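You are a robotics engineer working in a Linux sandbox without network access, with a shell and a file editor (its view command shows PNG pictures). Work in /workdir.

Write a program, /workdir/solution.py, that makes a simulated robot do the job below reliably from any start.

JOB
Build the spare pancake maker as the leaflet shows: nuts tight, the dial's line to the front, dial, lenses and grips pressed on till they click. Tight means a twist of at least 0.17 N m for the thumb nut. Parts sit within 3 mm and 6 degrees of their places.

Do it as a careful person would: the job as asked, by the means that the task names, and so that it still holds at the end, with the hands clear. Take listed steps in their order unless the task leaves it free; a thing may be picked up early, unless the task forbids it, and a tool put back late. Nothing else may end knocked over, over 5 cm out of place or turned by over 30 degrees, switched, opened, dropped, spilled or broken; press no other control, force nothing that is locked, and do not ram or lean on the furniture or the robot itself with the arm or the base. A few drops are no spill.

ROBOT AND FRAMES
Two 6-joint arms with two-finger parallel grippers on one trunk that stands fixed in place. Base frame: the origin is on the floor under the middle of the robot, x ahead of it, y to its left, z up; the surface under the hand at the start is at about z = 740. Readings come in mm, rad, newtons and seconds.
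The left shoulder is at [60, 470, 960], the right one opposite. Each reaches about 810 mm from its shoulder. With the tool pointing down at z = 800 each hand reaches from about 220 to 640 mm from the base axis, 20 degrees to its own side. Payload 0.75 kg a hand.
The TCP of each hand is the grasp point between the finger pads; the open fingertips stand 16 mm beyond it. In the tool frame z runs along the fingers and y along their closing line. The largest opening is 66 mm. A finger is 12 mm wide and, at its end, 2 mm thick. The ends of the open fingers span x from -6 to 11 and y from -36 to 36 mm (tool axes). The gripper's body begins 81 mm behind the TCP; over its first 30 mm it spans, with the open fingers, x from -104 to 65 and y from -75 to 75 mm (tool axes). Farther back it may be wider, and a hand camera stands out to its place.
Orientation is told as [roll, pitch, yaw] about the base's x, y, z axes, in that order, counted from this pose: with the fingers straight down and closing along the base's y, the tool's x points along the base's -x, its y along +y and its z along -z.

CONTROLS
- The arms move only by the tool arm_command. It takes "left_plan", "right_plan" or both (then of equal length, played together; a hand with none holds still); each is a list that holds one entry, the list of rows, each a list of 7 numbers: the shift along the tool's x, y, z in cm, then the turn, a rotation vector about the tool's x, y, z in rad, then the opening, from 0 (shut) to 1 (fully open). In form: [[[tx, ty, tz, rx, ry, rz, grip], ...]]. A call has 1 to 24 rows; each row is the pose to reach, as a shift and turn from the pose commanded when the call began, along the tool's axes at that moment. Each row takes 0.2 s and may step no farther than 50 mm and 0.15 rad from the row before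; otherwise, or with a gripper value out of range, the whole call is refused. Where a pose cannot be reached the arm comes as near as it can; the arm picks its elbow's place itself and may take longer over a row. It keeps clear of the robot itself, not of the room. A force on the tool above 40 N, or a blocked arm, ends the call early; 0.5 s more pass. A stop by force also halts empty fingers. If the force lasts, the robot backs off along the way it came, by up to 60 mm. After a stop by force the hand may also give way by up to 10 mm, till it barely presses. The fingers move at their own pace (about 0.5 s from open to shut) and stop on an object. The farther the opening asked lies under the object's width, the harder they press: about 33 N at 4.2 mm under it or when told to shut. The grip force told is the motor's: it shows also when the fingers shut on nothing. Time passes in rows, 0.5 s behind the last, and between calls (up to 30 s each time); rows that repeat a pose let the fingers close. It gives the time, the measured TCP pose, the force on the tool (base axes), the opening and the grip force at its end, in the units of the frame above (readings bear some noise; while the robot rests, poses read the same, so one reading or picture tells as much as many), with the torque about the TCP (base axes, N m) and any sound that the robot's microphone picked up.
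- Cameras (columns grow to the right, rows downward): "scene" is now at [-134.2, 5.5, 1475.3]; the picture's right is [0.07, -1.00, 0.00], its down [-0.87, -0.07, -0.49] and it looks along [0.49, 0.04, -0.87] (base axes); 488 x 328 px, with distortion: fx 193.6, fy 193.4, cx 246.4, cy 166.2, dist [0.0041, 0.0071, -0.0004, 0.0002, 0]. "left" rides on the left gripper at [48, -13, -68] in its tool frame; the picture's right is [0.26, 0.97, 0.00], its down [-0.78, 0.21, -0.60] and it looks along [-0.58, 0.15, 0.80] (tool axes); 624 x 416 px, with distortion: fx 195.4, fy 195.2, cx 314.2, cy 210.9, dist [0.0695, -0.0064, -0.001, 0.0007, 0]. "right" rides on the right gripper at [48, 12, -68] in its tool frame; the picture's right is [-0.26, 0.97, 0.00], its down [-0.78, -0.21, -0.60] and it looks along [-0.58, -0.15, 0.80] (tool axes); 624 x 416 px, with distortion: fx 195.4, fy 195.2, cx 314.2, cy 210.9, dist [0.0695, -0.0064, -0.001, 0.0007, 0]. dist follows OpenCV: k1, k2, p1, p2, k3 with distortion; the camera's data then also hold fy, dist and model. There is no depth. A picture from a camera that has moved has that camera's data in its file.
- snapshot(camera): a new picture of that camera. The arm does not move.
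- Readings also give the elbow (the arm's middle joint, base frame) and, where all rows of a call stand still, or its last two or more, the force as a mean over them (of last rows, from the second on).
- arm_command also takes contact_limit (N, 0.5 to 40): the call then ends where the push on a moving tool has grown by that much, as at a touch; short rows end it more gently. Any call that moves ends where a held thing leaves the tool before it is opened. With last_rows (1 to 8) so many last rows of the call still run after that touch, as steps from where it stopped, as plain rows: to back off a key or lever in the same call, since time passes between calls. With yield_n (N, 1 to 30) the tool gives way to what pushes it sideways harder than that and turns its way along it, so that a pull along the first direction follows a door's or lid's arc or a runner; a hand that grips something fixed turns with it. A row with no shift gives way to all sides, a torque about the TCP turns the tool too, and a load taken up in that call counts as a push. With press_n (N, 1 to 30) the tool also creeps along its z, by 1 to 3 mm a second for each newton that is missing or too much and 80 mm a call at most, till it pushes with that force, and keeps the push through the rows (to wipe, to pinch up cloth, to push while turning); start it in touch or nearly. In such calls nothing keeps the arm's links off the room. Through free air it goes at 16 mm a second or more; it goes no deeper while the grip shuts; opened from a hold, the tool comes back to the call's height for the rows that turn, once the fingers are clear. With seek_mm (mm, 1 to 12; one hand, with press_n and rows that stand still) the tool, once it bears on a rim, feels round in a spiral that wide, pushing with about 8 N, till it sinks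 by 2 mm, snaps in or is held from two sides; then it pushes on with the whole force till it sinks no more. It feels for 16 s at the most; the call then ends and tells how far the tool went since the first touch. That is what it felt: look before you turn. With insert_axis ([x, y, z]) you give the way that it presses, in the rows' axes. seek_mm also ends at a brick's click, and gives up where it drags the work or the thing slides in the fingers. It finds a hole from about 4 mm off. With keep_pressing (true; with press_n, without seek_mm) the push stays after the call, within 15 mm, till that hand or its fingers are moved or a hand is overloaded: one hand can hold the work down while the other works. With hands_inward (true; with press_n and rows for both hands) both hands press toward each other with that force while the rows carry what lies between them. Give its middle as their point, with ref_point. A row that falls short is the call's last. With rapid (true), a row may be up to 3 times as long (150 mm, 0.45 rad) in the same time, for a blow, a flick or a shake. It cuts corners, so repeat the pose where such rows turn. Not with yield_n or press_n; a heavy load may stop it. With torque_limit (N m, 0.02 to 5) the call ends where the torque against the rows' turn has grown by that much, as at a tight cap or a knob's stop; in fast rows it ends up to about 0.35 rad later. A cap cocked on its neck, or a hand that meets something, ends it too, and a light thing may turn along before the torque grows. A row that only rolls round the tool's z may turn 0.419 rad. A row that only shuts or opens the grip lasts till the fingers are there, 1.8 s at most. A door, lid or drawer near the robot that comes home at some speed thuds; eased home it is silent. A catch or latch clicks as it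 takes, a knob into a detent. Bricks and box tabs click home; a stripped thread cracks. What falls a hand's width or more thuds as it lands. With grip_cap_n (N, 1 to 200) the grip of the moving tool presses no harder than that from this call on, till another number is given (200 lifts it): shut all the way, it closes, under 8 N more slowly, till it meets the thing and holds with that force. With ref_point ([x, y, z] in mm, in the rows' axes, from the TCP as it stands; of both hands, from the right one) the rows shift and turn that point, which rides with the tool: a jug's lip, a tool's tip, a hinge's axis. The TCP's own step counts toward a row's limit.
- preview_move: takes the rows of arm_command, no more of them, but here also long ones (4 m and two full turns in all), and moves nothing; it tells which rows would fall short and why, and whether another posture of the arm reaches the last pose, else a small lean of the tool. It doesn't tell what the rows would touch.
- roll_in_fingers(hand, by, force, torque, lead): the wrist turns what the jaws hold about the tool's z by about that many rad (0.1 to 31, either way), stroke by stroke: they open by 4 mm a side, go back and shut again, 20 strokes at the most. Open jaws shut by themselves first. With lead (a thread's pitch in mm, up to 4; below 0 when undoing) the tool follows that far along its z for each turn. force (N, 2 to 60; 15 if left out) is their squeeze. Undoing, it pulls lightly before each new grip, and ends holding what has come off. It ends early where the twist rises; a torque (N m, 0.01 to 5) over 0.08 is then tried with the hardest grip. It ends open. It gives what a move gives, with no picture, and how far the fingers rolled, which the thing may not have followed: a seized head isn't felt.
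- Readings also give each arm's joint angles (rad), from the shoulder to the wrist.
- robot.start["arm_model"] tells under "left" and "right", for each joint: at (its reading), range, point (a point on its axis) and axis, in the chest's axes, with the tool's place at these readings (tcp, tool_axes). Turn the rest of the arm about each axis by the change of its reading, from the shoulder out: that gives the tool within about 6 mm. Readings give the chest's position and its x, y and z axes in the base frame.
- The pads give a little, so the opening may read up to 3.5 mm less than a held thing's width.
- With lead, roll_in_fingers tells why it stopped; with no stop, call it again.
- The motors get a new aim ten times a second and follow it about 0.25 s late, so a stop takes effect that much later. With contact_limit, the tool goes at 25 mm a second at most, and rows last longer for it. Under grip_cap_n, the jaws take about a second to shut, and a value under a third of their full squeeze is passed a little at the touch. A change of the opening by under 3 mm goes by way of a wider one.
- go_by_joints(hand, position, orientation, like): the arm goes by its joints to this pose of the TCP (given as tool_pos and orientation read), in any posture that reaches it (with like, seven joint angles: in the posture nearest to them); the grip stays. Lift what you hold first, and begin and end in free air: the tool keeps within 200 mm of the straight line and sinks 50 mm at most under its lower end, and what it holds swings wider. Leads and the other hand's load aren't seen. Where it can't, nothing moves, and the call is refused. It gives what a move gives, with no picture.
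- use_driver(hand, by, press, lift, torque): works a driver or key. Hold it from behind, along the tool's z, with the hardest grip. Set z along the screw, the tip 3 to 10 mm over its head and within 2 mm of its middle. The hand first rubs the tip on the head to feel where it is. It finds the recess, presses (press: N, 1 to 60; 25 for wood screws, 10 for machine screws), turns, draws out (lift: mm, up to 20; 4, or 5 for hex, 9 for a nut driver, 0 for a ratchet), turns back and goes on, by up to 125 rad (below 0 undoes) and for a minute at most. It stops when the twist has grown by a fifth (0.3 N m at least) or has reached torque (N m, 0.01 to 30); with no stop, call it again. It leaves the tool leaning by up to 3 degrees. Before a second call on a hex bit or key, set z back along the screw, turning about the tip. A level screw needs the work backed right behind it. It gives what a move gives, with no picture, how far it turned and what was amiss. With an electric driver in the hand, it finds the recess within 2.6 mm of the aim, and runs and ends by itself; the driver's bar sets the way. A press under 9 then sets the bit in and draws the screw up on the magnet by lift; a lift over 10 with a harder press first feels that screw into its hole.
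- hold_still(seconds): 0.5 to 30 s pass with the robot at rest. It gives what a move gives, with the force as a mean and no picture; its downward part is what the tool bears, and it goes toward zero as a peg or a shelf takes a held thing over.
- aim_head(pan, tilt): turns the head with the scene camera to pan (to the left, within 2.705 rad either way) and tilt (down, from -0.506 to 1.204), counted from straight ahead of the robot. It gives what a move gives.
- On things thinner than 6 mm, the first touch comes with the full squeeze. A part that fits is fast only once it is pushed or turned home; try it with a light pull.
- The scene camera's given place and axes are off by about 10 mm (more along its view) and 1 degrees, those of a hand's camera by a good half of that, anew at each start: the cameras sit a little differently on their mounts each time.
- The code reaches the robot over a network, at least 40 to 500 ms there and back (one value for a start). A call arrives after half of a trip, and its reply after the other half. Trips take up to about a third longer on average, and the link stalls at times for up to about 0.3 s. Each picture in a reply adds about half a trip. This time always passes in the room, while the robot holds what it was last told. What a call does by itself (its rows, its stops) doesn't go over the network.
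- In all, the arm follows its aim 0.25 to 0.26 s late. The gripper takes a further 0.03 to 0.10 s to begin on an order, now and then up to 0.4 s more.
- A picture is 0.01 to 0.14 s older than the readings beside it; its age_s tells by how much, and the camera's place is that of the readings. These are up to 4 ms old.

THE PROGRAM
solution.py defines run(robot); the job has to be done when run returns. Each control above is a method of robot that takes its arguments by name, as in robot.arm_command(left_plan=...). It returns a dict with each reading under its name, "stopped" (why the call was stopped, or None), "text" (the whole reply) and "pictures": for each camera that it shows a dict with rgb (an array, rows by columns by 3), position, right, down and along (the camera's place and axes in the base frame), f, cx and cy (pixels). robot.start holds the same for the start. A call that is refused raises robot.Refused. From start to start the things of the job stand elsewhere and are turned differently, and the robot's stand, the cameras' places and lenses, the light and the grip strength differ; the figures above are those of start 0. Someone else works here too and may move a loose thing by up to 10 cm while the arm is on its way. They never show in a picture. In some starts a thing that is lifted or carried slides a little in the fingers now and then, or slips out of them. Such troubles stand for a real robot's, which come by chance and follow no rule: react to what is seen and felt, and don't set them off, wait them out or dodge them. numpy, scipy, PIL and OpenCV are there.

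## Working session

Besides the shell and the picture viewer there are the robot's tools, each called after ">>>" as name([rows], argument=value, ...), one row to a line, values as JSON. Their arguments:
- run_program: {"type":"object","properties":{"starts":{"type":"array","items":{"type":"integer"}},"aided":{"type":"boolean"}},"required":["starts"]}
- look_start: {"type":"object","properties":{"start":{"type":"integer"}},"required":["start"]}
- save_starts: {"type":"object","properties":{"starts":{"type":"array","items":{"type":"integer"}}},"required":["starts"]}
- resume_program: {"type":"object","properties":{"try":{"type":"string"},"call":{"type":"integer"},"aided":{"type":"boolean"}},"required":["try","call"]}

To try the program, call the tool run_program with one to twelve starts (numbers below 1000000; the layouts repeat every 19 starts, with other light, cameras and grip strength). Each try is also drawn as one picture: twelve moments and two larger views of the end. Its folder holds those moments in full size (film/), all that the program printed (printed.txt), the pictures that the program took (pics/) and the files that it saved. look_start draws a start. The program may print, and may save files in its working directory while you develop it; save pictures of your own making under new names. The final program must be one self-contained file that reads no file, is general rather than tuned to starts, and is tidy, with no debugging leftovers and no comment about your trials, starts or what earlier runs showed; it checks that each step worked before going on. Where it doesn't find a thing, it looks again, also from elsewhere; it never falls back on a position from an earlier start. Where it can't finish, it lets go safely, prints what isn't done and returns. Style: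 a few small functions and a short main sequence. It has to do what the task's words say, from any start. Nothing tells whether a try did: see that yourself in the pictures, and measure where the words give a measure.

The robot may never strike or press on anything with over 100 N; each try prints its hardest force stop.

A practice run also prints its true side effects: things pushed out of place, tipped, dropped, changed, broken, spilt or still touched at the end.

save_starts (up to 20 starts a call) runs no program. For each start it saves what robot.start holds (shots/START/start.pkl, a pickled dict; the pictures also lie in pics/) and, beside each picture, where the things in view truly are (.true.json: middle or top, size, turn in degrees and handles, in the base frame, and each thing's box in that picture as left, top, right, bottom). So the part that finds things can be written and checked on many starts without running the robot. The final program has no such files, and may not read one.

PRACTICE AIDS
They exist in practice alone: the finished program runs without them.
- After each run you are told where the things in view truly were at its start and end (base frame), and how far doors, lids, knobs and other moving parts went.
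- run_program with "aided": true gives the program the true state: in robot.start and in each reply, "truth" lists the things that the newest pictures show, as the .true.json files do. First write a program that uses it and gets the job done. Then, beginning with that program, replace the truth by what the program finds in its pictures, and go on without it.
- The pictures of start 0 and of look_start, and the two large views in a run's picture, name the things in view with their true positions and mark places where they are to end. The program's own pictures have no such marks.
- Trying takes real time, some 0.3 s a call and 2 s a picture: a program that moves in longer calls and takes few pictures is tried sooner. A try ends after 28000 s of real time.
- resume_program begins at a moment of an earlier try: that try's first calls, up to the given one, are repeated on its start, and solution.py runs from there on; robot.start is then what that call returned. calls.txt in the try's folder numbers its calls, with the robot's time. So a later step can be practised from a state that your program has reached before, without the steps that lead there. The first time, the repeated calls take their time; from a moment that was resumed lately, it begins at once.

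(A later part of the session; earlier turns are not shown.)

```bash
cd /workdir && cat src/j_find.py src/m_main.py
```

```text
# ---------------------------------------------------------------- finding the parts by their colours

CELL = 2.5
FLOOR = np.stack(np.meshgrid(np.arange(150, 800, CELL), np.arange(-700, 700, CELL), TABLE, indexing="ij"), -1)[:, :, 0]
LARGEST_FIRST = ["housing", "plate", "shield", "element", "cover", "thermostat", "insulator", "grip", "dial", "fuse",
                 "nut", "red lens", "green lens"]


def tones(rgb):
    """Brightness, red against blue, and green against both."""
    red, green, blue = np.moveaxis(np.log(np.asarray(rgb, np.float32) + 8), -1, 0)
    return np.stack([(red + green + blue) / 3, red - blue, green - (red + blue) / 2], -1)


def contrast(seen):
    return np.nan_to_num((seen - tones(BLUE)) / (0.4, 0.15, 0.15)).astype(np.float32)


def likeness(seen, colours):
    wanted = tones(np.nan_to_num(colours, nan=180))
    vivid = norm(wanted[..., 1:] - tones(BLUE)[1:])[..., None]
    return np.exp(-0.5 * (((seen - wanted) / ((0.45, 0.07, 0.06) + vivid * (0, 0.22, 0.2))) ** 2).sum(-1))


@dataclass
class Drawing:
    """How much of a picture's contrast a part at a pose explains, and what share of the contrast round it that is."""
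    gain: float
    share: float
    kind: str
    frame: np.ndarray


class Sight:
    """A hand's last picture in tones, corrected so that the table has its own, to be read at points in the room."""

    def __init__(self, hand):
        self.hand, self.view, self.image = hand, hand.view, tones(hand.view.rgb)
        if hand.cast is None:
            seen = self.at(FLOOR[50:-50:3, 100:-100:3]).reshape(-1, 3)
            seen = seen[seen[:, 1] <= np.nanmedian(seen[:, 1])]
            hand.cast = np.median(seen, 0) - tones(BLUE)
        self.image -= hand.cast

    def at(self, points):
        """The tones where the points show; not a number where they do not."""
        points = carry(inverse(self.hand.camera()), points)
        seen = self.view.colours(self.view.project(points), self.image)
        return np.where(self.view.shows(points)[..., None], seen, np.nan)

    def candidates(self, kind, level):
        """Places at that height over the table that show about the right patch of colour, the best first."""
        colour, height, kernel = patch_of(kind)
        places = FLOOR + UP * level
        score = cv2.filter2D(np.nan_to_num(likeness(self.at(places + UP * height), colour)), -1, kernel)
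        peaks = (score >= cv2.dilate(score, np.ones((len(kernel) // 2,) * 2))) & (score > 0.2)
        return places[peaks][np.argsort(-score[peaks])]

    def drawings(self, kinds, frame, slack, count, company=()):
        """Draws a part of each kind, with the (kind, pose in its frame) in its company, turned in so many ways, and
        shifts each drawing over the picture by up to slack cells, to where it explains the most contrast."""
        eye, cell = self.hand.camera()[:3, 3], max(radius_of(kind) + height_of(kind) / 2 + 6 for kind in kinds) / 28
        span = np.arange(-28 - slack, 29 + slack) * cell
        points = np.stack(np.meshgrid(span, span, height_of(kinds[0]) / 2, indexing="ij"), -1)[:, :, 0] + frame[:3, 3]
        seen, rays = contrast(self.at(points)), points[slack:slack + 57, slack:slack + 57].reshape(-1, 3) - eye
        blur, results = norm(frame[:3, 3] - eye) / self.view.focal[0] / cell, []
        for kind in kinds:
            for turned in frame @ turns(count)[:max(count // HOLDS[kind].symmetry, 1)]:
                bodies = [(MODELS[kind], turned)] + [(MODELS[name], turned @ place) for name, place in company]
                colour = np.nan_to_num(first_hit(bodies, eye, rays)[1], nan=180).reshape(57, 57, 3)
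                drawn = contrast(tones(cv2.GaussianBlur(colour, (0, 0), blur)))
                gains = 2 * cv2.matchTemplate(seen, drawn, cv2.TM_CCORR) - (drawn ** 2).sum()
                x, y = np.unravel_index(gains.argmax(), gains.shape)
                near = cv2.dilate(norm(drawn), np.ones((9, 9))) > 0.5
                share = gains.max() / ((seen[x:x + 57, y:y + 57][near] ** 2).sum() + 1)
                results.append(Drawing(gains.max(), share, kind, shifted(turned, cell * (np.r_[x, y, slack] - slack))))
        return results

    def best_drawing(self, *arguments):
        return max(self.drawings(*arguments), key=lambda drawing: drawing.gain)

    def shows(self, kind, frame):
        """The share of a part that would show, if it is near enough to be made out."""
        points = carry(inverse(self.hand.camera()) @ frame, relief(kind)[::3])
        return self.view.shows(points).mean() * (norm(points.mean(0)) < 400 + 2.5 * radius_of(kind))

    def bare_table(self):
        """Points on the table where nothing stands."""
        blue = (likeness(self.at(FLOOR), BLUE) > 0.5) & (norm(FLOOR - self.hand.camera()[:3, 3]) < 500)
        return FLOOR[cv2.morphologyEx(blue.astype(np.uint8), cv2.MORPH_OPEN, np.ones((9, 9))) > 0]


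def company_of(bench, part):
    return [(other.kind, other.place.value) for other in bench.parts if other.carrier is part]


@functools.cache
def patch_of(kind):
    """A part's main colour, how high that lies, and a filter that answers to it however the part is turned."""
    points = relief(kind)
    colours = np.nan_to_num(first_hit([(MODELS[kind], np.eye(4))], 1e5 * UP, points - 1e5 * UP)[1], nan=180)
    colour = np.median(colours, 0)
    points = points[(colours == colour).all(1)]
    rings = np.arange(0, 1.1 * np.percentile(norm(points[:, :2]), 80) + 14, CELL)
    share = np.minimum(np.histogram(norm(points[:, :2]), rings)[0] * 4 / (math.pi * np.diff(rings ** 2)), 1)
    radius = np.hypot(*np.meshgrid(*[np.r_[-rings[:0:-1], rings]] * 2))
    kernel = np.interp(radius, rings[1:] - CELL / 2, share)
    centred = (kernel - kernel[radius <= rings[-1]].mean()) * (radius <= rings[-1])
    return colour, np.median(points[:, 2]), centred / (centred * kernel).sum()


def missing(bench):
    wanted = Counter(["housing"] + [step.kind for step in LEAFLET])
    return wanted - Counter(proper(part.kind) for part in bench.parts if not part.lost)


def orient(bench, sight, part):
    """Checks how a part is turned, which its edges alone do not settle."""
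    drawing = sight.best_drawing([part.kind], part.frame(), 0, 48, company_of(bench, part))
    angle = yaw_of(drawing.frame) - yaw_of(part.frame())
    if abs(wrap(angle, 2 * math.pi / HOLDS[part.kind].symmetry)) > 0.14:
        before = bench.match(sight.hand, part)[1].quality
        bench.spin(part, angle)
        if bench.match(sight.hand, part)[1].quality < before:
            bench.spin(part, -angle)
        bench.see(sight.hand, part)


def confirm(bench, hand, part, frame):
    """Takes a part to be at a pose where its colours show. Returns whether its edges show there too."""
    bench.hand_over(part, None, frame, (100, 100, 0.3, 0.002, 0.002, 0.1))
    prediction = bench.predict(hand, part)
    line_of_sight = unit(inverse(prediction[0])[:3, 3])
    across = (np.eye(3) - np.outer(line_of_sight, line_of_sight)) / (2 + radius_of(part.kind) / 15) ** 2
    bench.belief.learn(prediction, Fit(prediction[0], np.pad(across, (0, 3)), 0.0))
    return bench.see(hand, part, 5)


def adopt(bench, sight, kind, frame, company):
    """Takes on a new part if it can be confirmed."""
    part = bench.add(kind, frame, np.zeros(6))
    part.doubtful = bench.table_edges is not None
    for name, place in company:
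        bench.add(name, place, np.zeros(6)).carrier = part
    if not under(bench, part) and confirm(bench, sight.hand, part, frame):
        orient(bench, sight, part)
    else:
        bench.forget(part)


def discover(bench, sight, kind, level=0.0, company=()):
    """Looks for parts of a kind where the known parts do not explain the picture."""
    eye, found = sight.hand.camera()[:3, 3], []
    kinds = [kind] if bench.table_edges is None else ways_to_lie(kind)

    def explained(place):
        rays = place + [(*polar(radius_of(kind) / 2, angle), patch_of(kind)[1]) for angle in range(0, 360, 45)] - eye
        known = [(MODELS[part.kind], part.frame()) for part in bench.parts if (part.kind, kind) != ("rest", "element")]
        return (first_hit(known, eye, rays)[2] > 0).mean() > 0.3
    for place in sight.candidates(kind, level):
        if len(found) < 5 and sight.shows(kind, pose(place)) > 0.6 and not explained(place):
            found.append(sight.best_drawing(kinds, pose(place), 8, 24, company))
    for drawing in sorted(found, key=lambda drawing: -drawing.share):
        in_full_view = sight.shows(drawing.kind, drawing.frame) > 0.85
        if drawing.share > 0.3 and missing(bench)[kind] and in_full_view and not explained(drawing.frame[:3, 3]):
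            adopt(bench, sight, drawing.kind, drawing.frame, company)


def discover_element(bench, sight, kind):
    """The element lies on its rest at first. Once it has left that, it may also lie on the table."""
    level, taken = height_of("rest"), bench.loose("rest")
    discover(bench, sight, kind, level, [] if taken else [("rest", pose(-UP * level))])
    if taken and missing(bench)[kind]:
        discover(bench, sight, kind)


def find_again(bench, sight, housing):
    """Looks for the housing, with all that is built into it, round where it was."""
    before = housing.frame()
    best = sight.best_drawing(["housing"], before, 16, 48, company_of(bench, housing))
    if best.share > 0.3 and sight.shows("housing", best.frame) > 0.6 and not confirm(bench, sight.hand, housing, best.frame):
        bench.hand_over(housing, None, before, 20 * SHOVE)


def scan(bench, hand):
    """Matches the known parts to the hand's last picture, and looks in it for those that are missing.
    What was taken for a small part on the table, but belongs to a big one, is forgotten."""
    sight = Sight(hand)
    for kind in LARGEST_FIRST:
        for part in bench.loose(kind):
            if part.lost:
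                find_again(bench, sight, part)
            elif sight.shows(kind, part.frame()) > 0.5:
                bench.see(hand, part, 4, 40)
    for kind in LARGEST_FIRST * (not any(part.lost for part in bench.parts)):
        for part in bench.loose(kind):
            if not part.carrier and under(bench, part):
                bench.forget(part)
        if missing(bench)[kind]:
            (discover_element if kind == "element" else discover)(bench, sight, kind)
    return sight


# ---------------------------------------------------------------- the job

LOOKOUTS = [(375, 90, 1140, -0.26, 0.2), (490, 330, 1050, -0.26, 0.17), (330, 150, 1010, -0.26, 0.1),
            (330, 380, 1000, -0.1, 0.1), (450, 270, 960, -1.9, 0), (430, 250, 960, 1.3, 0)]
MORE_LOOKOUTS = [(450, 100, 980, -0.26, 0.2), (560, 400, 980, 0.3, 0.2), (400, 80, 940, -1.5, 0), (420, 480, 960, 1.3, 0),
                 (540, 250, 950, -1.3, 0), (280, 60, 930, -0.3, 0), (400, 300, 930, -2.7, 0)]
ATTEMPTS = 10


def lookouts(bench, places):
    """Each hand with its poses for looking round. The places are (x, y, z, yaw, lean) for the left hand."""
    return [(hand, hand_pose(hand.side, (x, side * y, z), side * yaw) @ pose(rotation=about_y(-lean)))
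            for hand, side in zip(bench.hands, (1, -1)) for x, y, z, yaw, lean in places]


def look_from(bench, hand, tool):
    hand.grip = 1.0
    travel(bench, hand, tool)
    hand.look()
    bench.see_fingers(hand)
    return scan(bench, hand)


def survey(bench):
    """Finds the parts and the table's outline, and learns how wrong the arms' readings are."""
    for hand in bench.hands:
        hand.jump(hand.posture(parking(hand)))
    bare = np.vstack([look_from(bench, *lookout).bare_table() for lookout in lookouts(bench, LOOKOUTS)])
    bench.table_edges = ConvexHull(np.vstack([bare[bare[:, 0] < 600], surfaces(bench.parts)])[:, :2]).equations
    for part in bench.parts:
        bench.loosen(part, 1.5 * (part.carrier is None))


def search(bench):
    """Looks for what is lost or missing, first from where its last known place shows best."""
    lost = [part for part in bench.parts if part.lost]
    near = lost[0].frame()[:3, 3] if lost else np.array([450, 0, TABLE])
    for part in lost:
        if part.kind != "housing":
            bench.leave_rest(part)
            bench.forget(part)

    def remoteness(lookout):
        place = carry(inverse(lookout[1] @ lookout[0].mount.value), near)
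        return norm(place) * (3 - 2 * unit(place)[2])
    for lookout in sorted(lookouts(bench, LOOKOUTS + MORE_LOOKOUTS), key=remoteness):
        if missing(bench):
            look_from(bench, *lookout)
    if missing(bench):
        raise Trouble("not found: " + ", ".join(missing(bench)))


def set_right(bench):
    """Looks closely at the small parts that may have fallen over, and stands them up again."""
    for _ in range(8):
        for part in bench.parts:
            if part.doubtful and len(ways_to_lie(part.kind)) > 1:
                examine(bench, part)
        fallen = [part for part in bench.parts if part.kind in FALLEN]
        if not fallen:
            return
        stand_up(bench, fallen[0])
        search(bench)
    raise Trouble(f"the {proper(fallen[0].kind)} cannot be stood up")


def clear_for(bench, plan):
    """Moves the parts that are in a plan's way, each to where it can be taken from later."""
    site = plan.goal[-1] if plan.part.kind == "housing" else bench.named("housing").frame()
    for part in plan.blockers:
        step = [step for step in LEAFLET if step.kind == part.kind][::-1][bench.loose(part.kind)[::-1].index(part)]
        relay(bench, relay_plan(bench, part, seat_costs(bench, step, site).min(2), plan.area))
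    return plan


def better_site(bench, steps):
    """A plan for moving the housing if that is needed now. The hot plate will cover the wall that it is moved by."""
    housing = bench.named("housing")

    def needs(site):
        if steps[0].kind == "plate":
            return site_costs(bench, steps, site[None])[0] / 2
        return seat_costs(bench, steps[0], site).min()
    laden = any(part.carrier is housing and not part.step for part in bench.parts)
    if bench.loose("plate") and not laden and needs(housing.frame()) > 2.6:
        plan = drag_plan(bench, housing, lambda sites: site_costs(bench, steps, sites))
        if needs(housing.frame()) > needs(plan.goal[-1]) + 1.2:
            return plan


def advance(bench, steps):
    """Does what the first of the steps needs next. After some attempts, a more awkward way will do."""
    step, parts = steps[0], bench.loose(steps[0].kind)
    if bench.built_in(step):
        return screw_down(bench, bench.built_in(step))
    move = better_site(bench, steps)
    if move:
        return drag(bench, clear_for(bench, move))
    onward = seat_costs(bench, step, bench.named("housing").frame())
    if step.kind == "plate":
        plans = pair_plans(bench, parts[0], step, parts[0].frame(), pick_costs(bench, parts[0])[..., None] + onward)
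    else:
        plans = [min((direct_plan(bench, part, step, onward) for part in parts), key=lambda plan: plan.cost)]
    if max(plan.cost for plan in plans) < HARD + 2 * max(bench.attempts[step] - 3, 0):
        fit_part(bench, plans, step)
    elif step.kind == "plate":
        drag(bench, clear_for(bench, plate_drag_plan(bench, parts[0], step, onward)))
    else:
        plans = [relay_plan(bench, part, onward.min(2)) for part in parts]
        relay(bench, clear_for(bench, min(plans, key=lambda plan: plan.cost)))


def has_fallen(bench, part):
    """A part that has slipped out where it was lifted, or over its seat, is expected there. Any other is lost."""
    here, site = part.frame(), bench.named("housing").frame()
    places = [part.home] + [site @ step.seat for step in to_do(bench) if step.kind == part.kind]
    levels = [place[2, 3] for place in places if norm(place[:2, 3] - here[:2, 3]) < 15]
    fallen = upright(*here[:2, 3], max(levels, default=TABLE), yaw_of(here))
    bench.hand_over(part, under(bench, part), fallen, (3, 3, 2, 0.02, 0.02, 0.05))
    part.lost = not (levels and part.carrier)


def free_hands(bench):
    """Puts back what a failed step has left in the hands, and opens them."""
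    for part in [part for part in bench.parts if isinstance(part.carrier, Holder)]:
        holder = part.carrier
        holder.relax()
        empty = [hand for hand in holder.hands if hand.opening < 2]
        for hand in empty:
            hand.weight, hand.grip = 0.0, 0.6
        if len(empty) < len(holder.hands):
            holder.rise(25)
            put_down(bench, holder, part.home)
        else:
            has_fallen(bench, part)
            holder.held = None
    for hand in bench.hands:
        if hand.grip == 0:
            let_go(hand, max(hand.opening, 20) + 8)


def to_do(bench):
    return [step for step in LEAFLET
            if not bench.built_in(step) or step.finish == "screw" and not is_tight(bench.built_in(step))]


def work(bench):
    """Gets the hands free and the parts known, and goes on with the leaflet."""
    if bench.table_edges is None:
        survey(bench)
    free_hands(bench)
    search(bench)
    set_right(bench)
    advance(bench, to_do(bench))


def withdraw(bench):
    free_hands(bench)
    for hand in bench.hands:
        park(hand)


def succeeds(action, bench):
    try:
        action(bench)
    except (Trouble, bench.robot.Refused, ValueError, LookupError) as trouble:
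        print("Setback:", trouble)
        for hand in bench.hands:
            hand.mishaps.append(hand.frame())
        return False
    return True


def run(robot):
    bench = Bench(robot)
    while to_do(bench) and bench.attempts[to_do(bench)[0]] < ATTEMPTS:
        bench.attempts[to_do(bench)[0]] += 1
        succeeds(work, bench)
    any(succeeds(withdraw, bench) for _ in range(3))
    left = [step.kind for step in to_do(bench)]
    print("Not done: " + ", ".join(left) if left else "The pancake maker is built.")
```

```bash
cd /workdir && cat src/k_moves.py; cat x/lib.py
```

```text
# ---------------------------------------------------------------- taking, carrying and setting down

def lowest_point(holder, frame):
    """How low the fingers and what they hold would reach at a pose."""
    points = [carry(inverse(holder.frame()) @ hand.frame(), hand_points(FULL_OPENING)) for hand in holder.hands]
    if holder.held:
        points += [carry(holder.held.place.value, relief(holder.held.kind)[::7] * (1, 1, top)) for top in (0, 1)]
    return carry(frame, np.vstack(points))[:, 2].min()


def make_room(bench, holder, tool):
    """Parks the other hand if it is free and too near."""
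    for other in bench.hands:
        its_y, own_y = other.frame()[1, 3], tool[1, 3]
        if other not in holder.hands and other.grip and abs(its_y) < 380 + 0.5 * abs(own_y) * (its_y * own_y > 0):
            park(other)


def travel(bench, holder, tool):
    """Goes up, across over all the parts, and down to the pose."""
    make_room(bench, holder, tool)
    tops = [part.frame()[2, 3] + height_of(part.kind) for part in bench.parts if part is not holder.held]
    cruise = max(tops + [TABLE]) + 18
    way = [shifted(frame, UP * max(cruise - lowest_point(holder, frame), 0)) for frame in holder.way_to(tool)]
    if not all(hand.aim_known for hand in holder.hands):
        holder.rise(way[0][2, 3] - holder.frame()[2, 3])
    pace = 0.4 if len(holder.hands) == 2 else 0.7 if holder.held else 1.0
    holder.move((holder.straight(holder.frame(), way[0]), pace / 2), ([holder.posture(frame) for frame in way[1:]], pace),
                (holder.straight(way[-1], tool), pace / 2))


def parking(hand):
    return hand_pose(hand.side, SHOULDERS[hand.side] + (300, 0, -20), 0)


def park(hand):
    """Takes the hand out of the other one's way."""
    hand.rise(max(TABLE + 130 - hand.frame()[2, 3], 0), 0.6)
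    hand.move(([hand.posture(parking(hand))], 1.0))


def view_poses(hand, part, distance):
    return np.array([hand_pose(hand.side, part.frame()[:3, 3], yaw, lean) @ pose((20, 0, -distance))
                     for yaw in np.arange(16) * math.pi / 8 for lean in (0, 0.2, 0.4)])


def overlook(bench, hand, part, anew=False):
    """Goes to where the hand's camera shows a whole part; if anew, from another side than now."""
    tools = view_poses(hand, part, 60 + radius_of(part.kind))
    costs = strain(bench, tools)[bench.hands.index(hand)] + (2 if anew else -0.5) * tools[:, :3, 0] @ hand.frame()[:3, 0]
    hand.grip, tool = 1.0, tools[costs.argmin()]
    travel(bench, hand, shifted(tool, UP * max(TABLE + 95 - tool[2, 3], 0)))


def close_looks(bench, part, count):
    """Looks at a small part from near, from so many sides."""
    tools = np.vstack([view_poses(hand, part, distance) for hand in bench.hands for distance in (60, 85, 110)])
    costs = awkwardness(bench, tools, HOLDS[part.kind], FULL_OPENING, bulk(bench.parts)) + tools[:, 2, 3] / 25
    hand, costs = bench.hands[costs.min(1).argmin()], costs[costs.min(1).argmin()]
    for _ in range(count):
        hand.grip, tool = 1.0, tools[costs.argmin()]
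        travel(bench, hand, tool)
        hand.look()
        yield Sight(hand)
        costs = costs + 1.5 * (1 + tools[:, :3, 0] @ tool[:3, 0]) ** 2


def examine(bench, part):
    """Tells whether a part stands, or how it lies."""
    kinds, shares = ways_to_lie(part.kind), 0
    for sight in close_looks(bench, part, 3):
        drawings = sight.drawings(kinds, upright(*part.frame()[:3, 3]), 8, 24)
        shares = shares + np.array([drawing.share for drawing in drawings])
    best = drawings[shares.argmax()]
    part.kind, part.doubtful = best.kind, False
    if not confirm(bench, sight.hand, part, best.frame):
        part.lost = True
        raise Trouble(f"the {proper(part.kind)} cannot be made out")


def look_at(bench, hand, part):
    """Sees a part and what it stands on."""
    hand.look()
    if part.carrier:
        bench.track(hand, part.carrier)
    if part.step:
        bench.see(hand, part, 2, 25)
    else:
        bench.track(hand, part)


def reach_round(bench, plan):
    """Brings the open fingers round a part, looking twice on the way down."""
    hand, part, hold = plan.hand, plan.part, HOLDS[plan.part.kind]
    planned, clear = part.frame(), min(height_of(part.kind) - hold.height, 16) + 6

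    def over(height):
        return shifted(part.frame() @ plan.grasp, UP * height)
    if part.kind == "element" and not under(bench, part):
        overlook(bench, hand, part)
        look_at(bench, hand, part)
        orient(bench, Sight(hand), part)
    hand.grip = min((hold.width + 16) / FULL_OPENING, 1.0)
    travel(bench, hand, over(clear + 40))
    look_at(bench, hand, part)
    if not part.carrier and radius_of(part.kind) < 75:
        orient(bench, Sight(hand), part)
    if norm(step_between(planned, part.frame()) * (1, 1, 1, 0, 0, 40)) > 15:
        part.lost = not part.carrier and radius_of(part.kind) > 75
        raise Trouble(f"the {part.kind} has been moved")
    hand.settle(over(clear + 6), within=2.0)
    look_at(bench, hand, part)
    hand.settle(over(clear + 4), within=2.5)
    hand.move((hand.straight(hand.frame(), over(0)), 0.25))
    hand.settle(over(0), within=1.0)


def has_hold(holder, part):
    hold = HOLDS[part.kind]
    return all(max(hold.width - hold.slack, 0.5) < hand.opening < hold.width + 2 for hand in holder.hands)


def grasp(bench, plan):
    """Closes the hand on a part. A small one is drawn to the middle between the fingers."""
    hand, part = plan.hand, plan.part
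    reach_round(bench, plan)
    hand.shut()
    if not has_hold(hand, part):
        part.lost = not part.carrier
        raise Trouble(f"the fingers missed the {part.kind}")
    bench.belief.blur(part.place, (0.5, 0.5, 0, 0, 0, 0.01))
    if part.kind not in FOOTPRINTS:
        aside = carry(inverse(hand.frame()) @ part.frame() @ plan.grasp, PINCH)[1]
        part.place.value = part.place.value @ inverse(part.frame()) @ shifted(part.frame(), -aside * hand.frame()[:3, 1])


def check_hold(bench, holder):
    if not has_hold(holder, holder.held):
        raise Trouble(f"the {holder.held.kind} has slipped")
    bench.see_held(holder)


def pick(bench, *plans):
    """Lifts a part with one hand or with both, and sees how it sits in the fingers."""
    part = plans[0].part
    for plan in plans:
        grasp(bench, plan)
    bench.leave_rest(part)
    if not part.carrier:
        part.home = part.frame()
    holder = plans[0].hand if len(plans) == 1 else Pair([plan.hand for plan in plans])
    bench.hand_over(part, holder, part.frame(), (0.6, 0.6, 0.5, 0.008, 0.008, 0.025 if len(plans) == 1 else 0.005))
    holder.held = part
    for hand in holder.hands:
        hand.weight, hand.weight_at = HOLDS[part.kind].weight / len(plans), PINCH
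    holder.rise(30, 0.25)
    holder.look()
    check_hold(bench, holder)
    return holder


def let_go(holder, width):
    holder.held = None
    for hand in holder.hands:
        hand.weight = 0.0
    holder.relax()
    holder.set_opening(width + 8)
    holder.rise(40)


def holding(hand, frame):
    """The tool pose that brings the held part to a pose, and the point of the tool that the part stands on."""
    return frame @ inverse(hand.held.place.value), hand.held.place.value[:3, 3]


def touch_down(bench, holder, goal):
    travel(bench, holder, holding(holder, shifted(goal, UP * 25))[0])
    holder.look()
    bench.see_held(holder)
    holder.settle(*holding(holder, shifted(goal, UP * 4)), within=3)
    holder.tap(*holding(holder, goal), 3)


def put_down(bench, holder, goal):
    """Stands the held part on a flat place."""
    part = holder.held
    touch_down(bench, holder, goal)
    part.home = upright(*part.frame()[:2, 3], goal[2, 3], yaw_of(part.frame()))
    bench.hand_over(part, under(bench, part), part.home, (1, 1, 0.2, 0.002, 0.002, 0.04))
    let_go(holder, HOLDS[part.kind].width)
    holder.look()
    bench.track(holder, part)


def relay(bench, plan):
    if plan.cost > 4 * HARD:
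        raise Trouble(f"the {plan.part.kind} is out of reach")
    pick(bench, plan)
    put_down(bench, plan.hand, plan.goal)


def stand_up(bench, part):
    """Turns a fallen part back, or first takes it to where that can be done. Afterwards it has to be found anew."""
    plan = righting_plan(bench, part)
    if plan.cost > 1.3 * HARD:
        return relay(bench, fetching_plan(bench, part))
    touch_down(bench, pick(bench, plan), plan.goal)
    bench.hand_over(part, None, part.frame(), SHOVE)
    part.lost = True
    let_go(plan.hand, plan.hand.opening + 4)


def drag(bench, plan):
    """Slides a big part over the table along the plan's way."""
    hand, part = plan.hand, plan.part
    grasp(bench, plan)
    with contextlib.suppress(Halt):
        for frame in [*plan.goal[1:], plan.goal[-1]]:
            hand.bias_doubt += 0.01 ** 2
            hand.move((hand.straight(hand.frame(), frame @ plan.grasp), 0.15))
    frame = hand.frame() @ inverse(plan.grasp)
    bench.hand_over(part, None, upright(*frame[:2, 3], TABLE, yaw_of(frame)), (1.5, 1.5, 0.2, 0.001, 0.001, 0))
    bench.belief.blur(part.place, (0, 0, 0, 0, 0, 0.1), axes=adjoint(pose(carry(plan.grasp, PINCH))))
    hand.bias[:] = 0
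    let_go(hand, HOLDS[part.kind].width)
    hand.look()
    bench.track(hand, part)


# ---------------------------------------------------------------- fitting a part

NUDGES = [(0, 0), (0, 0), (1.1, 0), (-1.1, 0), (0, 1.1), (0, -1.1), (2, 0), (-2, 0), (1.2, 1.4), (-1.2, -1.4),
          (1.2, -1.4), (-1.2, 1.4)]


def seat_frame(bench, step, seat):
    """Where a seat is now; it goes with the part that it is on."""
    base = bench.named(step.base)
    return base.frame() @ (inverse(base.step.seat) @ seat if base.step else seat)


def check_view(bench, holder, step):
    """Looks at the housing, at the part that the step builds on, and at the held part."""
    holder.look()
    if holder.held:
        check_hold(bench, holder)
    bench.loosen(bench.named("housing"), 0.3)
    bench.track(holder, bench.named("housing"))
    if step.base != "housing":
        bench.see(holder.hands[0], bench.named(step.base), 2, 25, 0.42)


def lower(bench, hand, step, seat):
    """Lowers the held part through its gates. Where it catches, it is lifted and tried a little to one side."""
    def at(height, nudge=(0, 0)):
        ahead = unit(hand.hands[0].camera()[:3, 2] * (1, 1, 0))
        return holding(hand, shifted(seat_frame(bench, step, seat), UP * height + nudge[0] * ahead
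                                     + nudge[1] * np.cross(UP, ahead)))

    def height():
        return -hand.miss(*at(0))[2]

    def passes(gate, nudge, depth):
        hand.tap(*at(gate, nudge), depth)
        return height() < gate - 2.4
    travel(bench, hand, at(step.gates[0] + 25)[0])
    check_view(bench, hand, step)
    for gate in step.gates:
        for nudge in NUDGES:
            hand.settle(*at(gate + 3), within=1.0)
            check_view(bench, hand, step)
            hand.settle(*at(gate + 2.5, nudge), within=0.8, tries=2)
            if passes(gate, nudge, 4.5) or passes(gate, nudge, 8):
                break
        else:
            raise Trouble(f"the {step.kind} does not go in")
    while height() > 3:
        before = height()
        hand.move(([hand.toward(*at(max(before - 7, -1)))], 0.15), learn=False)
        if height() > before - 1.5:
            break
    if step.finish == "lay":
        check_view(bench, hand, step)
        hand.settle(*at(0.5), within=0.8)


def press_home(hand, step):
    """Presses the held part onto its seat; one that clicks, ever harder till it does."""
    if len(hand.hands) == 2:
        return hand.tap(hand.frame(), PINCH, 3)
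    hand.weight, point = 0.0, hand.held.place.value[:3, 3]
    for force in {"click": (4, 8, 12, 17, 23), "lay": ()}.get(step.finish, (3,)):
        hand.press(force, point)
        if "snap" in hand.heard:
            return
    if step.finish == "click":
        raise Trouble(f"the {step.kind} did not click")


def sits(bench, holder, part, step):
    """Whether a part that was let go is seen in its seat, and down all round. In doubt it is looked at again from
    elsewhere."""
    loose_fit, hand = step.finish == "lay", holder.hands[0]
    for look in range(loose_fit, 3):
        if look:
            overlook(bench, hand, part, look == 2)
        viewer = hand if look else holder
        try:
            check_view(bench, viewer, step)
        except Trouble:
            continue
        part.lost = not any([bench.see(one, part, 4, least=0.42) for one in viewer.hands])
        miss = step_between(seat_frame(bench, step, step.seat), part.frame())
        if not part.lost and miss[2] + radius_of(part.kind) * norm(miss[3:5]) > 2.8:
            return False
        if not part.lost and norm(miss[:2]) < (2.0 if loose_fit else 2.6) and norm(miss[3:]) < 0.09:
            return True
        bench.belief.blur(part.place, (1, 1, 1.5, 0.02, 0.02, 0.04))
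    return False


def fit_part(bench, plans, step):
    """Takes a part to its seat and checks that it is there. A click is proof of that."""
    holder, part, seat = pick(bench, *plans), plans[0].part, plans[0].goal
    holder.heard = ""
    lower(bench, holder, step, seat)
    press_home(holder, step)
    bench.hand_over(part, bench.named("housing"), part.frame() @ inverse(seat) @ step.seat,
                    (0.8, 0.8, 1.0, 0.02, 0.02, 0.02))
    if step.finish == "click":
        bench.build_in(part, step)
    let_go(holder, HOLDS[part.kind].width)
    if not part.step:
        if not sits(bench, holder, part, step):
            raise Trouble(f"the {part.kind} does not sit right")
        bench.build_in(part, step)
        bench.see(holder.hands[0], part, 2, 25)


# ---------------------------------------------------------------- screwing a nut down

STROKE, PITCH, THREAD, LIGHT_GRIP = 2.9, 1.0, 6.0, 14
SEATED, TIGHT, FIRM = 0.15, 0.21, 0.3


def wind_back(bench, hand, nut):
    """Winds the open hand back and centres it on the nut. Returns the twist that the wrist's own friction takes."""
    hand.relax()
    hand.set_opening(42)
    if not hand.aim_known:
        hand.rise(4)
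    hand.roll(-STROKE - hand.aim[5])
    idle = -hand.twist
    bench.loosen(nut.carrier, 2)
    look_at(bench, hand, nut)
    over = nut.frame()[:3, 3] + UP * (HOLDS["nut"].height + 1.5) + PINCH
    hand.settle(hand_pose(hand.side, over, yaw_of(hand.frame()) + math.pi), tries=5)
    return idle


def stroke(hand, nut):
    """Turns the nut on; near the thread's end slowly and with the full grip. Returns whether it has met a twist there."""
    running = (nut.turned + 2 * STROKE) / (2 * math.pi) * PITCH < THREAD - 0.6
    hand.shut(LIGHT_GRIP if running else 200)
    if not has_hold(hand, nut):
        raise Trouble("the fingers missed the nut")
    start = hand.joints[5]
    with contextlib.suppress(Halt):
        hand.roll(STROKE - hand.aim[5], 2.9 if running else 0.45, torque_limit=SEATED)
    nut.turned += hand.joints[5] - start
    nut.place.value[2, 3] = nut.step.seat[2, 3] - min(nut.turned / (2 * math.pi) * PITCH, THREAD)
    return not running and hand.joints[5] < STROKE - 0.1


def tighten(hand, idle):
    """Turns on in small steps till the twist is firm or the fingers begin to roll over the nut's flats.
    Returns the greatest twist."""
    twists, greatest = [0.0], 0.0
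    with contextlib.suppress(Halt):
        while len(twists) <= 30 and hand.aim[5] < HIGHEST[5] + 0.04:
            hand.roll(0.03)
            twists.append(hand.twist - idle)
            greatest = max(greatest, np.mean(twists[-2:]))
            if greatest > FIRM or greatest > max(TIGHT, np.mean(twists[-3:]) + 0.07):
                break
    return greatest


def is_tight(nut):
    """Whether a nut has taken a firm twist, or twice one that is safely over what is asked."""
    return sum((twist > TIGHT) + int(twist > FIRM) for twist in nut.twists) >= 2


def screw_down(bench, nut):
    """Turns a nut down its stud till it is tight."""
    plan = screw_plan(bench, nut)
    hand, idle = plan.hand, []
    reach_round(bench, plan)
    while not is_tight(nut):
        if len(idle) > 12:
            raise Trouble("the nut does not come tight")
        idle.append(wind_back(bench, hand, nut))
        if stroke(hand, nut):
            nut.twists += (tighten(hand, np.mean(idle)),)
    let_go(hand, HOLDS["nut"].width + 8)
    bench.loosen(nut.carrier, 2)
    look_at(bench, hand, nut)

import re, pickle, time, os, traceback, zlib
np.set_printoptions(suppress=True,linewidth=200,precision=1)
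START=int(os.getcwd().split('start')[-1].split('_')[0]) if 'start' in os.getcwd() else 0
NAMES={'pancake maker housing':('housing',(0,32)),'thermostat':('thermostat',(0,-3.5)),'heat fuse':('fuse',(0,0)),'control cover':('cover',(0,0)),'heat shield':('shield',(0,0)),'insulator':('insulator',(0,0)),'heating element':('element',(0,12.5)),'hot plate':('plate',(0,0)),'heat dial':('dial',(0,0)),'red lens':('red lens',(0,0)),'green lens':('green lens',(0,0)),'thumb nut':('nut',(0,0)),'handle grip':('grip',(0,0))}
def tilt_of(frame): return math.acos(min(abs(frame[2, 2]), 1.0))
def _rays(self, pixels):
    wanted = np.asarray(pixels, float)
    rays = np.concatenate([(wanted - self.centre) / self.focal, np.ones_like(wanted[..., :1])], -1)
    for _ in range(12): rays[..., :2] += 0.8 * (wanted - self.project(rays)) / self.focal
    return rays
View.rays=_rays
def true_parts(truths):
    out=[]
    for t in truths or []:
        if t['name'] in NAMES:
            k,off=NAMES[t['name']]; F=upright(*t['centre'][:2],t['foot_top_z'][0],np.radians(t['yaw']))@upright(*off,0)
            if not any(k==a and norm(F[:3,3]-b[:3,3])<3 for a,b in out): out.append((k,F))
    return out
class Spy:
    def __init__(s,robot): s.r=robot; s.start=robot.start; s.Refused=robot.Refused; s.n=0; s.pics=0; s.truth=robot.start.get('truth'); s.t=0; s.log=[]; s.f=open('trace.txt','w'); s.g=open('log.pkl','wb'); s.t0=time.time()
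    def say(s,*a): print(re.sub(' +',' ',' '.join(map(str,[f'[{s.n} p{s.pics} {s.t:.0f}s]',*a])).replace('np.float64','').replace('array','')),file=s.f,flush=True)
    def keep(s,**k): pickle.dump(k,s.g); s.g.flush()
    def __getattr__(s,name):
        def call(**k):
            r=getattr(s.r,name)(**k); s.n+=1; s.t=r.get('t',s.t)
            if name=='snapshot': s.pics+=1; s.truth=r.get('truth'); s.pic=r['pictures'][k['camera']]
            odd=[l for l in r['text'].split('\n') if not l.startswith(('left_','right_','t:','chest','head','left joints','right joints'))]
            if odd and name!='snapshot': s.say('  <',name,odd,r['stopped'])
            return r
        return call
def rel_truth(spy,kind,near=None):
    T=true_parts(spy.truth); H=[F for k,F in T if k=='housing']
    tl=[t['tilt'] for t in spy.truth or [] if NAMES.get(t['name'],('',))[0]==kind]
    R=[((inverse(H[0])@F)[:3,3],round(math.degrees(yaw_of(inverse(H[0])@F))),t) for (k,F),t in zip([x for x in T if x[0]==kind],tl)] if H else []
    return min(R,key=lambda r:norm(r[0]-near)) if R and near is not None else R
def instrument(spy):
    global fit
    fit0=fit; last=[None]
    def fit2(view,solids,expected,spread,*a,**k):
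        f=fit0(view,solids,expected,spread,*a,**k); last[0]=(expected,spread,f); return f
    fit=fit2
    see=Bench.see
    def see2(b,hand,part,*a,**k):
        others=[(o.kind,inverse(hand.camera())@o.frame()) for o in b.parts if o is not part and norm(o.frame()[:2,3]-part.frame()[:2,3])<200]
        ok=see(b,hand,part,*a,**k); e,s,f=last[0]; d=step_between(e,f.frame)
        if b.table_edges is not None: spy.say('  see',part.kind,'ok' if ok else 'NO',f'q={f.quality:.2f} chi={d@np.linalg.solve(s,d):.0f}',d[:3],np.degrees(d[3:]))
        spy.keep(tag='see',pic=hand.view.number,h=hand.side,kind=part.kind,frame=f.frame,pred=e,spread=s,q=f.quality,ok=ok,mount=hand.mount.value,opening=hand.opening,others=others,held=isinstance(part.carrier,Holder),cam=hand.camera(),on=type(part.carrier).__name__)
        return ok
    Bench.see=see2
    match=Bench.match; quals=[]
    def match2(b,*a,**k): r=match(b,*a,**k); quals.append(round(float(r[1].quality),2)); return r
    Bench.match=match2; sh=Bench.see_held
    def sh2(b,holder):
        quals.clear(); sh(b,holder); n=len(holder.hands); spy.say('  held',quals,'SLID' if np.mean(quals[n:2*n])>np.mean(quals[:n])+.035 else '')
    Bench.see_held=sh2
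    look=Hand.take_picture
    def look2(h):
        look(h); h.view.number=spy.pics; spy.keep(tag='pic',pic=spy.pics,h=h.side,data=dict(spy.pic,rgb=cv2.imencode('.png',spy.pic['rgb'])[1]),truth=spy.truth,joints=h.joints,opening=h.opening)
    Hand.take_picture=look2
    move=Holder.move
    def move2(a,*legs,**k):
        old=[(h.joints.copy(),h.bias.copy()) for h in a.hands]; move(a,*legs,**k)
        for h,(q,bias),goal in zip(a.hands,old,np.reshape(legs[-1][0],(-1,len(a.hands),6))[-1]):
            spy.keep(tag='move',h=h.side,q=q,goal=goal,after=h.joints.copy(),bias=bias,n=spy.n,learn=k.get('learn',True),held=a.held and a.held.kind,aim=h.aim,pair=len(a.hands)>1)
    Holder.move=move2
    settle=Holder.settle
    def settle2(h,tool,point=PINCH,*r,**k):
        m=h.miss(tool,point); n0=spy.n; settle(h,tool,point,*r,**k); n=h.miss(tool,point); spy.say('    settle',spy.n-n0,m[:3],'->',n[:3],np.degrees(n[3:]),'bias',*[x.bias*1000 for x in h.hands])
    Holder.settle=settle2
    tap=Holder.tap
    def tap2(h,tool,point,depth):
        tap(h,tool,point,depth); spy.say('    TAP',h.miss(tool,point)[:3])
    Holder.tap=tap2
    press=Arm.press
    def press2(h,force,point):
        a=carry(h.frame(),point); press(h,force,point); spy.say('    press',force,carry(h.frame(),point)-a,'h',where(h),h.opening)
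    Arm.press=press2
    def where(h):
        H=spy.bench.named('housing'); F=inverse(H.frame())@h.held.frame(); return F[:3,3],round(math.degrees(yaw_of(F)),1),round(math.degrees(tilt_of(F)),1)
    G=globals()
    def wrapf(name,after=None):
        f=G[name]
        def g(*a,**k):
            big=name in('fit_part','relay','drag')
            spy.say('==' if big else ' -',name,*[(x.part.kind,x.hand.side,round(float(x.cost),1),x.part.frame()[:3,3],'->',x.goal.reshape(-1,4,4)[-1][:3,3],'lean',round(math.degrees(tilt_of(x.grasp)))) for y in a for x in (y if isinstance(y,list) else [y]) if isinstance(x,Plan) and big]); r=f(*a,**k)
            if after: after(*a)
            return r
        G[name]=g
    def fitted(b,plans,step):
        plan=plans[0]; p=plan.part.place.value; t=rel_truth(spy,plan.part.kind,step.seat[:3,3]); d=step_between(step.seat,p)
        spy.say('FINAL',step.kind,d[:3],np.degrees(d[3:]),'truth',t,f'wall {time.time()-spy.t0:.0f} cpu {time.process_time():.0f}')
    def viewed(b,h,step,*a):
        if h.held: w=where(h); spy.say('   at',*w,'truth',rel_truth(spy,step.kind,w[0]))
    def picked(b,*P):
        for p in P: spy.say('   in hand',step_between(inverse(p.grasp),inverse(p.hand.frame())@p.part.frame())*(1,1,1,57,57,57),p.hand.opening)
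    wrapf('fit_part',fitted); wrapf('relay'); wrapf('drag',lambda b,p:spy.say('dragged',p.part.frame()[:3,3],math.degrees(yaw_of(p.part.frame())),p.goal[-1][:3,3],math.degrees(yaw_of(p.goal[0])),math.degrees(yaw_of(p.goal[-1]))))
    wrapf('grasp',lambda b,p:spy.say('   opening',p.hand.opening)); wrapf('pick',picked); wrapf('put_down'); wrapf('stand_up'); wrapf('examine',lambda b,p:spy.say('   is',p.kind,p.frame()[:3,3])); wrapf('overlook'); wrapf('lower'); wrapf('let_go'); wrapf('check_view',viewed); wrapf('park')
    init=Bench.__init__
    def init2(b,robot): init(b,robot); spy.bench=b
    Bench.__init__=init2
    adv=advance
    def adv2(b,steps):
        save_state(spy,b); spy.say('#### CALL',spy.n,'step',LEAFLET.index(steps[0]),steps[0].kind); return adv(b,steps)
    G['advance']=adv2
    suc=succeeds
    def suc2(action,b):
        def act(b):
            try: action(b)
            except (Trouble,b.robot.Refused,ValueError,LookupError) as t:
                spy.say('!!!! TROUBLE',t,[f.name for f in traceback.extract_tb(t.__traceback__) if not f.name.endswith('2') and f.name not in('g','act')]); spy.troubles.append(str(t))
                spy.say('    truth',[(x['name'],x['centre'],x['tilt']) for x in spy.truth or [] if x['tilt']>4])
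                if len(spy.troubles)>MAXT or sum('not found' in x for x in spy.troubles)>0 and action is work: raise SystemError('too many troubles')
                raise
        return suc(act,b)
    G['succeeds']=suc2; spy.troubles=[]
    roll=Arm.roll
    def roll2(h,angle,*a,**k):
        try: roll(h,angle,*a,**k)
        finally: spy.say('    roll',f'{angle:.2f} q6={h.joints[5]:.2f} twist={h.twist:.2f} defl={(h.aim-h.joints)[5]*10.4:.2f}',h.opening,k)
    Arm.roll=roll2
    def nutsay(tag,b,nut):
        T=[F for k,F in true_parts(spy.truth) if k=='housing']
        spy.say(tag,is_tight(nut),rel_truth(spy,'nut',nut.step.seat[:3,3]),'est',nut.place.value[:3,3],'housing',T and (T[0][:3,3],round(math.degrees(yaw_of(T[0])))),round(math.degrees(yaw_of(nut.carrier.frame())),1))
    wrapf('wind_back',lambda b,h,nut:nutsay('  NUT',b,nut)); wrapf('screw_down',lambda b,nut:nutsay('FINAL screw',b,nut)); wrapf('find_again',lambda b,s,H:spy.say('find_again',H.lost,H.frame()[:3,3]))
    ado=adopt
    def ado2(b,s,k,F,*c):
        n=len(b.parts); ado(b,s,k,F,*c)
        if len(b.parts)>n: spy.say('found',k,b.parts[n].frame()[:3,3],round(math.degrees(yaw_of(b.parts[n].frame()))))
    G['adopt']=ado2
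def save_state(spy,b):
    if any(isinstance(p.carrier,Holder) for p in b.parts): return
    E=b.belief.estimates; ix=lambda e:[i for i,x in enumerate(E) if x is e][0]
    car=lambda c:None if c is None else ('h',b.hands.index(c)) if isinstance(c,Hand) else ('p',b.parts.index(c))
    H=[{k:(('E',ix(v)) if isinstance(v,Estimate) else v) for k,v in vars(h).items() if k not in('robot','belief','view','held','hands')} for h in b.hands]
    P=[(p.kind,ix(p.place),car(p.carrier),{k:(v if k!='step' or not v else LEAFLET.index(v)) for k,v in vars(p).items() if k not in('kind','place','carrier')}) for p in b.parts]
    pickle.dump(dict(cov=b.belief.covariance,E=[(e.value,e.slots) for e in E],H=H,P=P,edges=b.table_edges,n=spy.n,pics=spy.pics),open(f'ck{spy.n}.pkl','wb'))
def load_state(b,path):
    S=pickle.load(open(path,'rb')); b.belief.covariance=S['cov']; E=b.belief.estimates=[Estimate(*e) for e in S['E']]; b.table_edges=S['edges']
    for h,d in zip(b.hands,S['H']):
        for k,v in d.items(): setattr(h,k,E[v[1]] if isinstance(v,tuple) and v[0]=='E' else v)
    b.parts=[Part(k,E[i]) for k,i,c,d in S['P']]
    for p,(k,i,c,d) in zip(b.parts,S['P']):
        p.carrier=None if c is None else b.hands[c[1]] if c[0]=='h' else b.parts[c[1]]; vars(p).update(d)
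        if p.step is not None: p.step=LEAFLET[p.step]
        if d.get('seat') is not None: p.step=min([s for s in LEAFLET if s.kind==p.kind],key=lambda s:norm(s.seat[:3,3]-p.seat[:3,3]))
    return S
main=run
FIRST=0
MAXT=6
to_do0=to_do
def to_do(bench): return [s for s in to_do0(bench) if LEAFLET.index(s)>=FIRST]
def run(robot):
    spy=Spy(robot); instrument(spy); G=globals(); spy.keep(tag='start',start=read_first(RESUME[0]) if RESUME else robot.start)
    if RESUME:
        if 'pictures' not in robot.start or 'left' not in robot.start['pictures'] or 'right' not in robot.start['pictures']:
            spy.start=read_first(RESUME[0])
        def sv(b): S=load_state(b,f'/workdir/runs/{RESUME[0]}/ck{RESUME[1]}.pkl'); spy.n,spy.pics=S['n'],S['pics']
        G['survey']=sv
    try: tweak(spy,G); main(spy)
    except Exception as e: spy.say(traceback.format_exc()); print('CRASH',repr(e)[:200])
    spy.say('END',f'wall {time.time()-spy.t0:.0f} cpu {time.process_time():.0f}')
def read_first(run): return pickle.load(open(f'/workdir/runs/{run}/log.pkl','rb'))['start']
RESUME=None
def tweak(spy,G): pass
```

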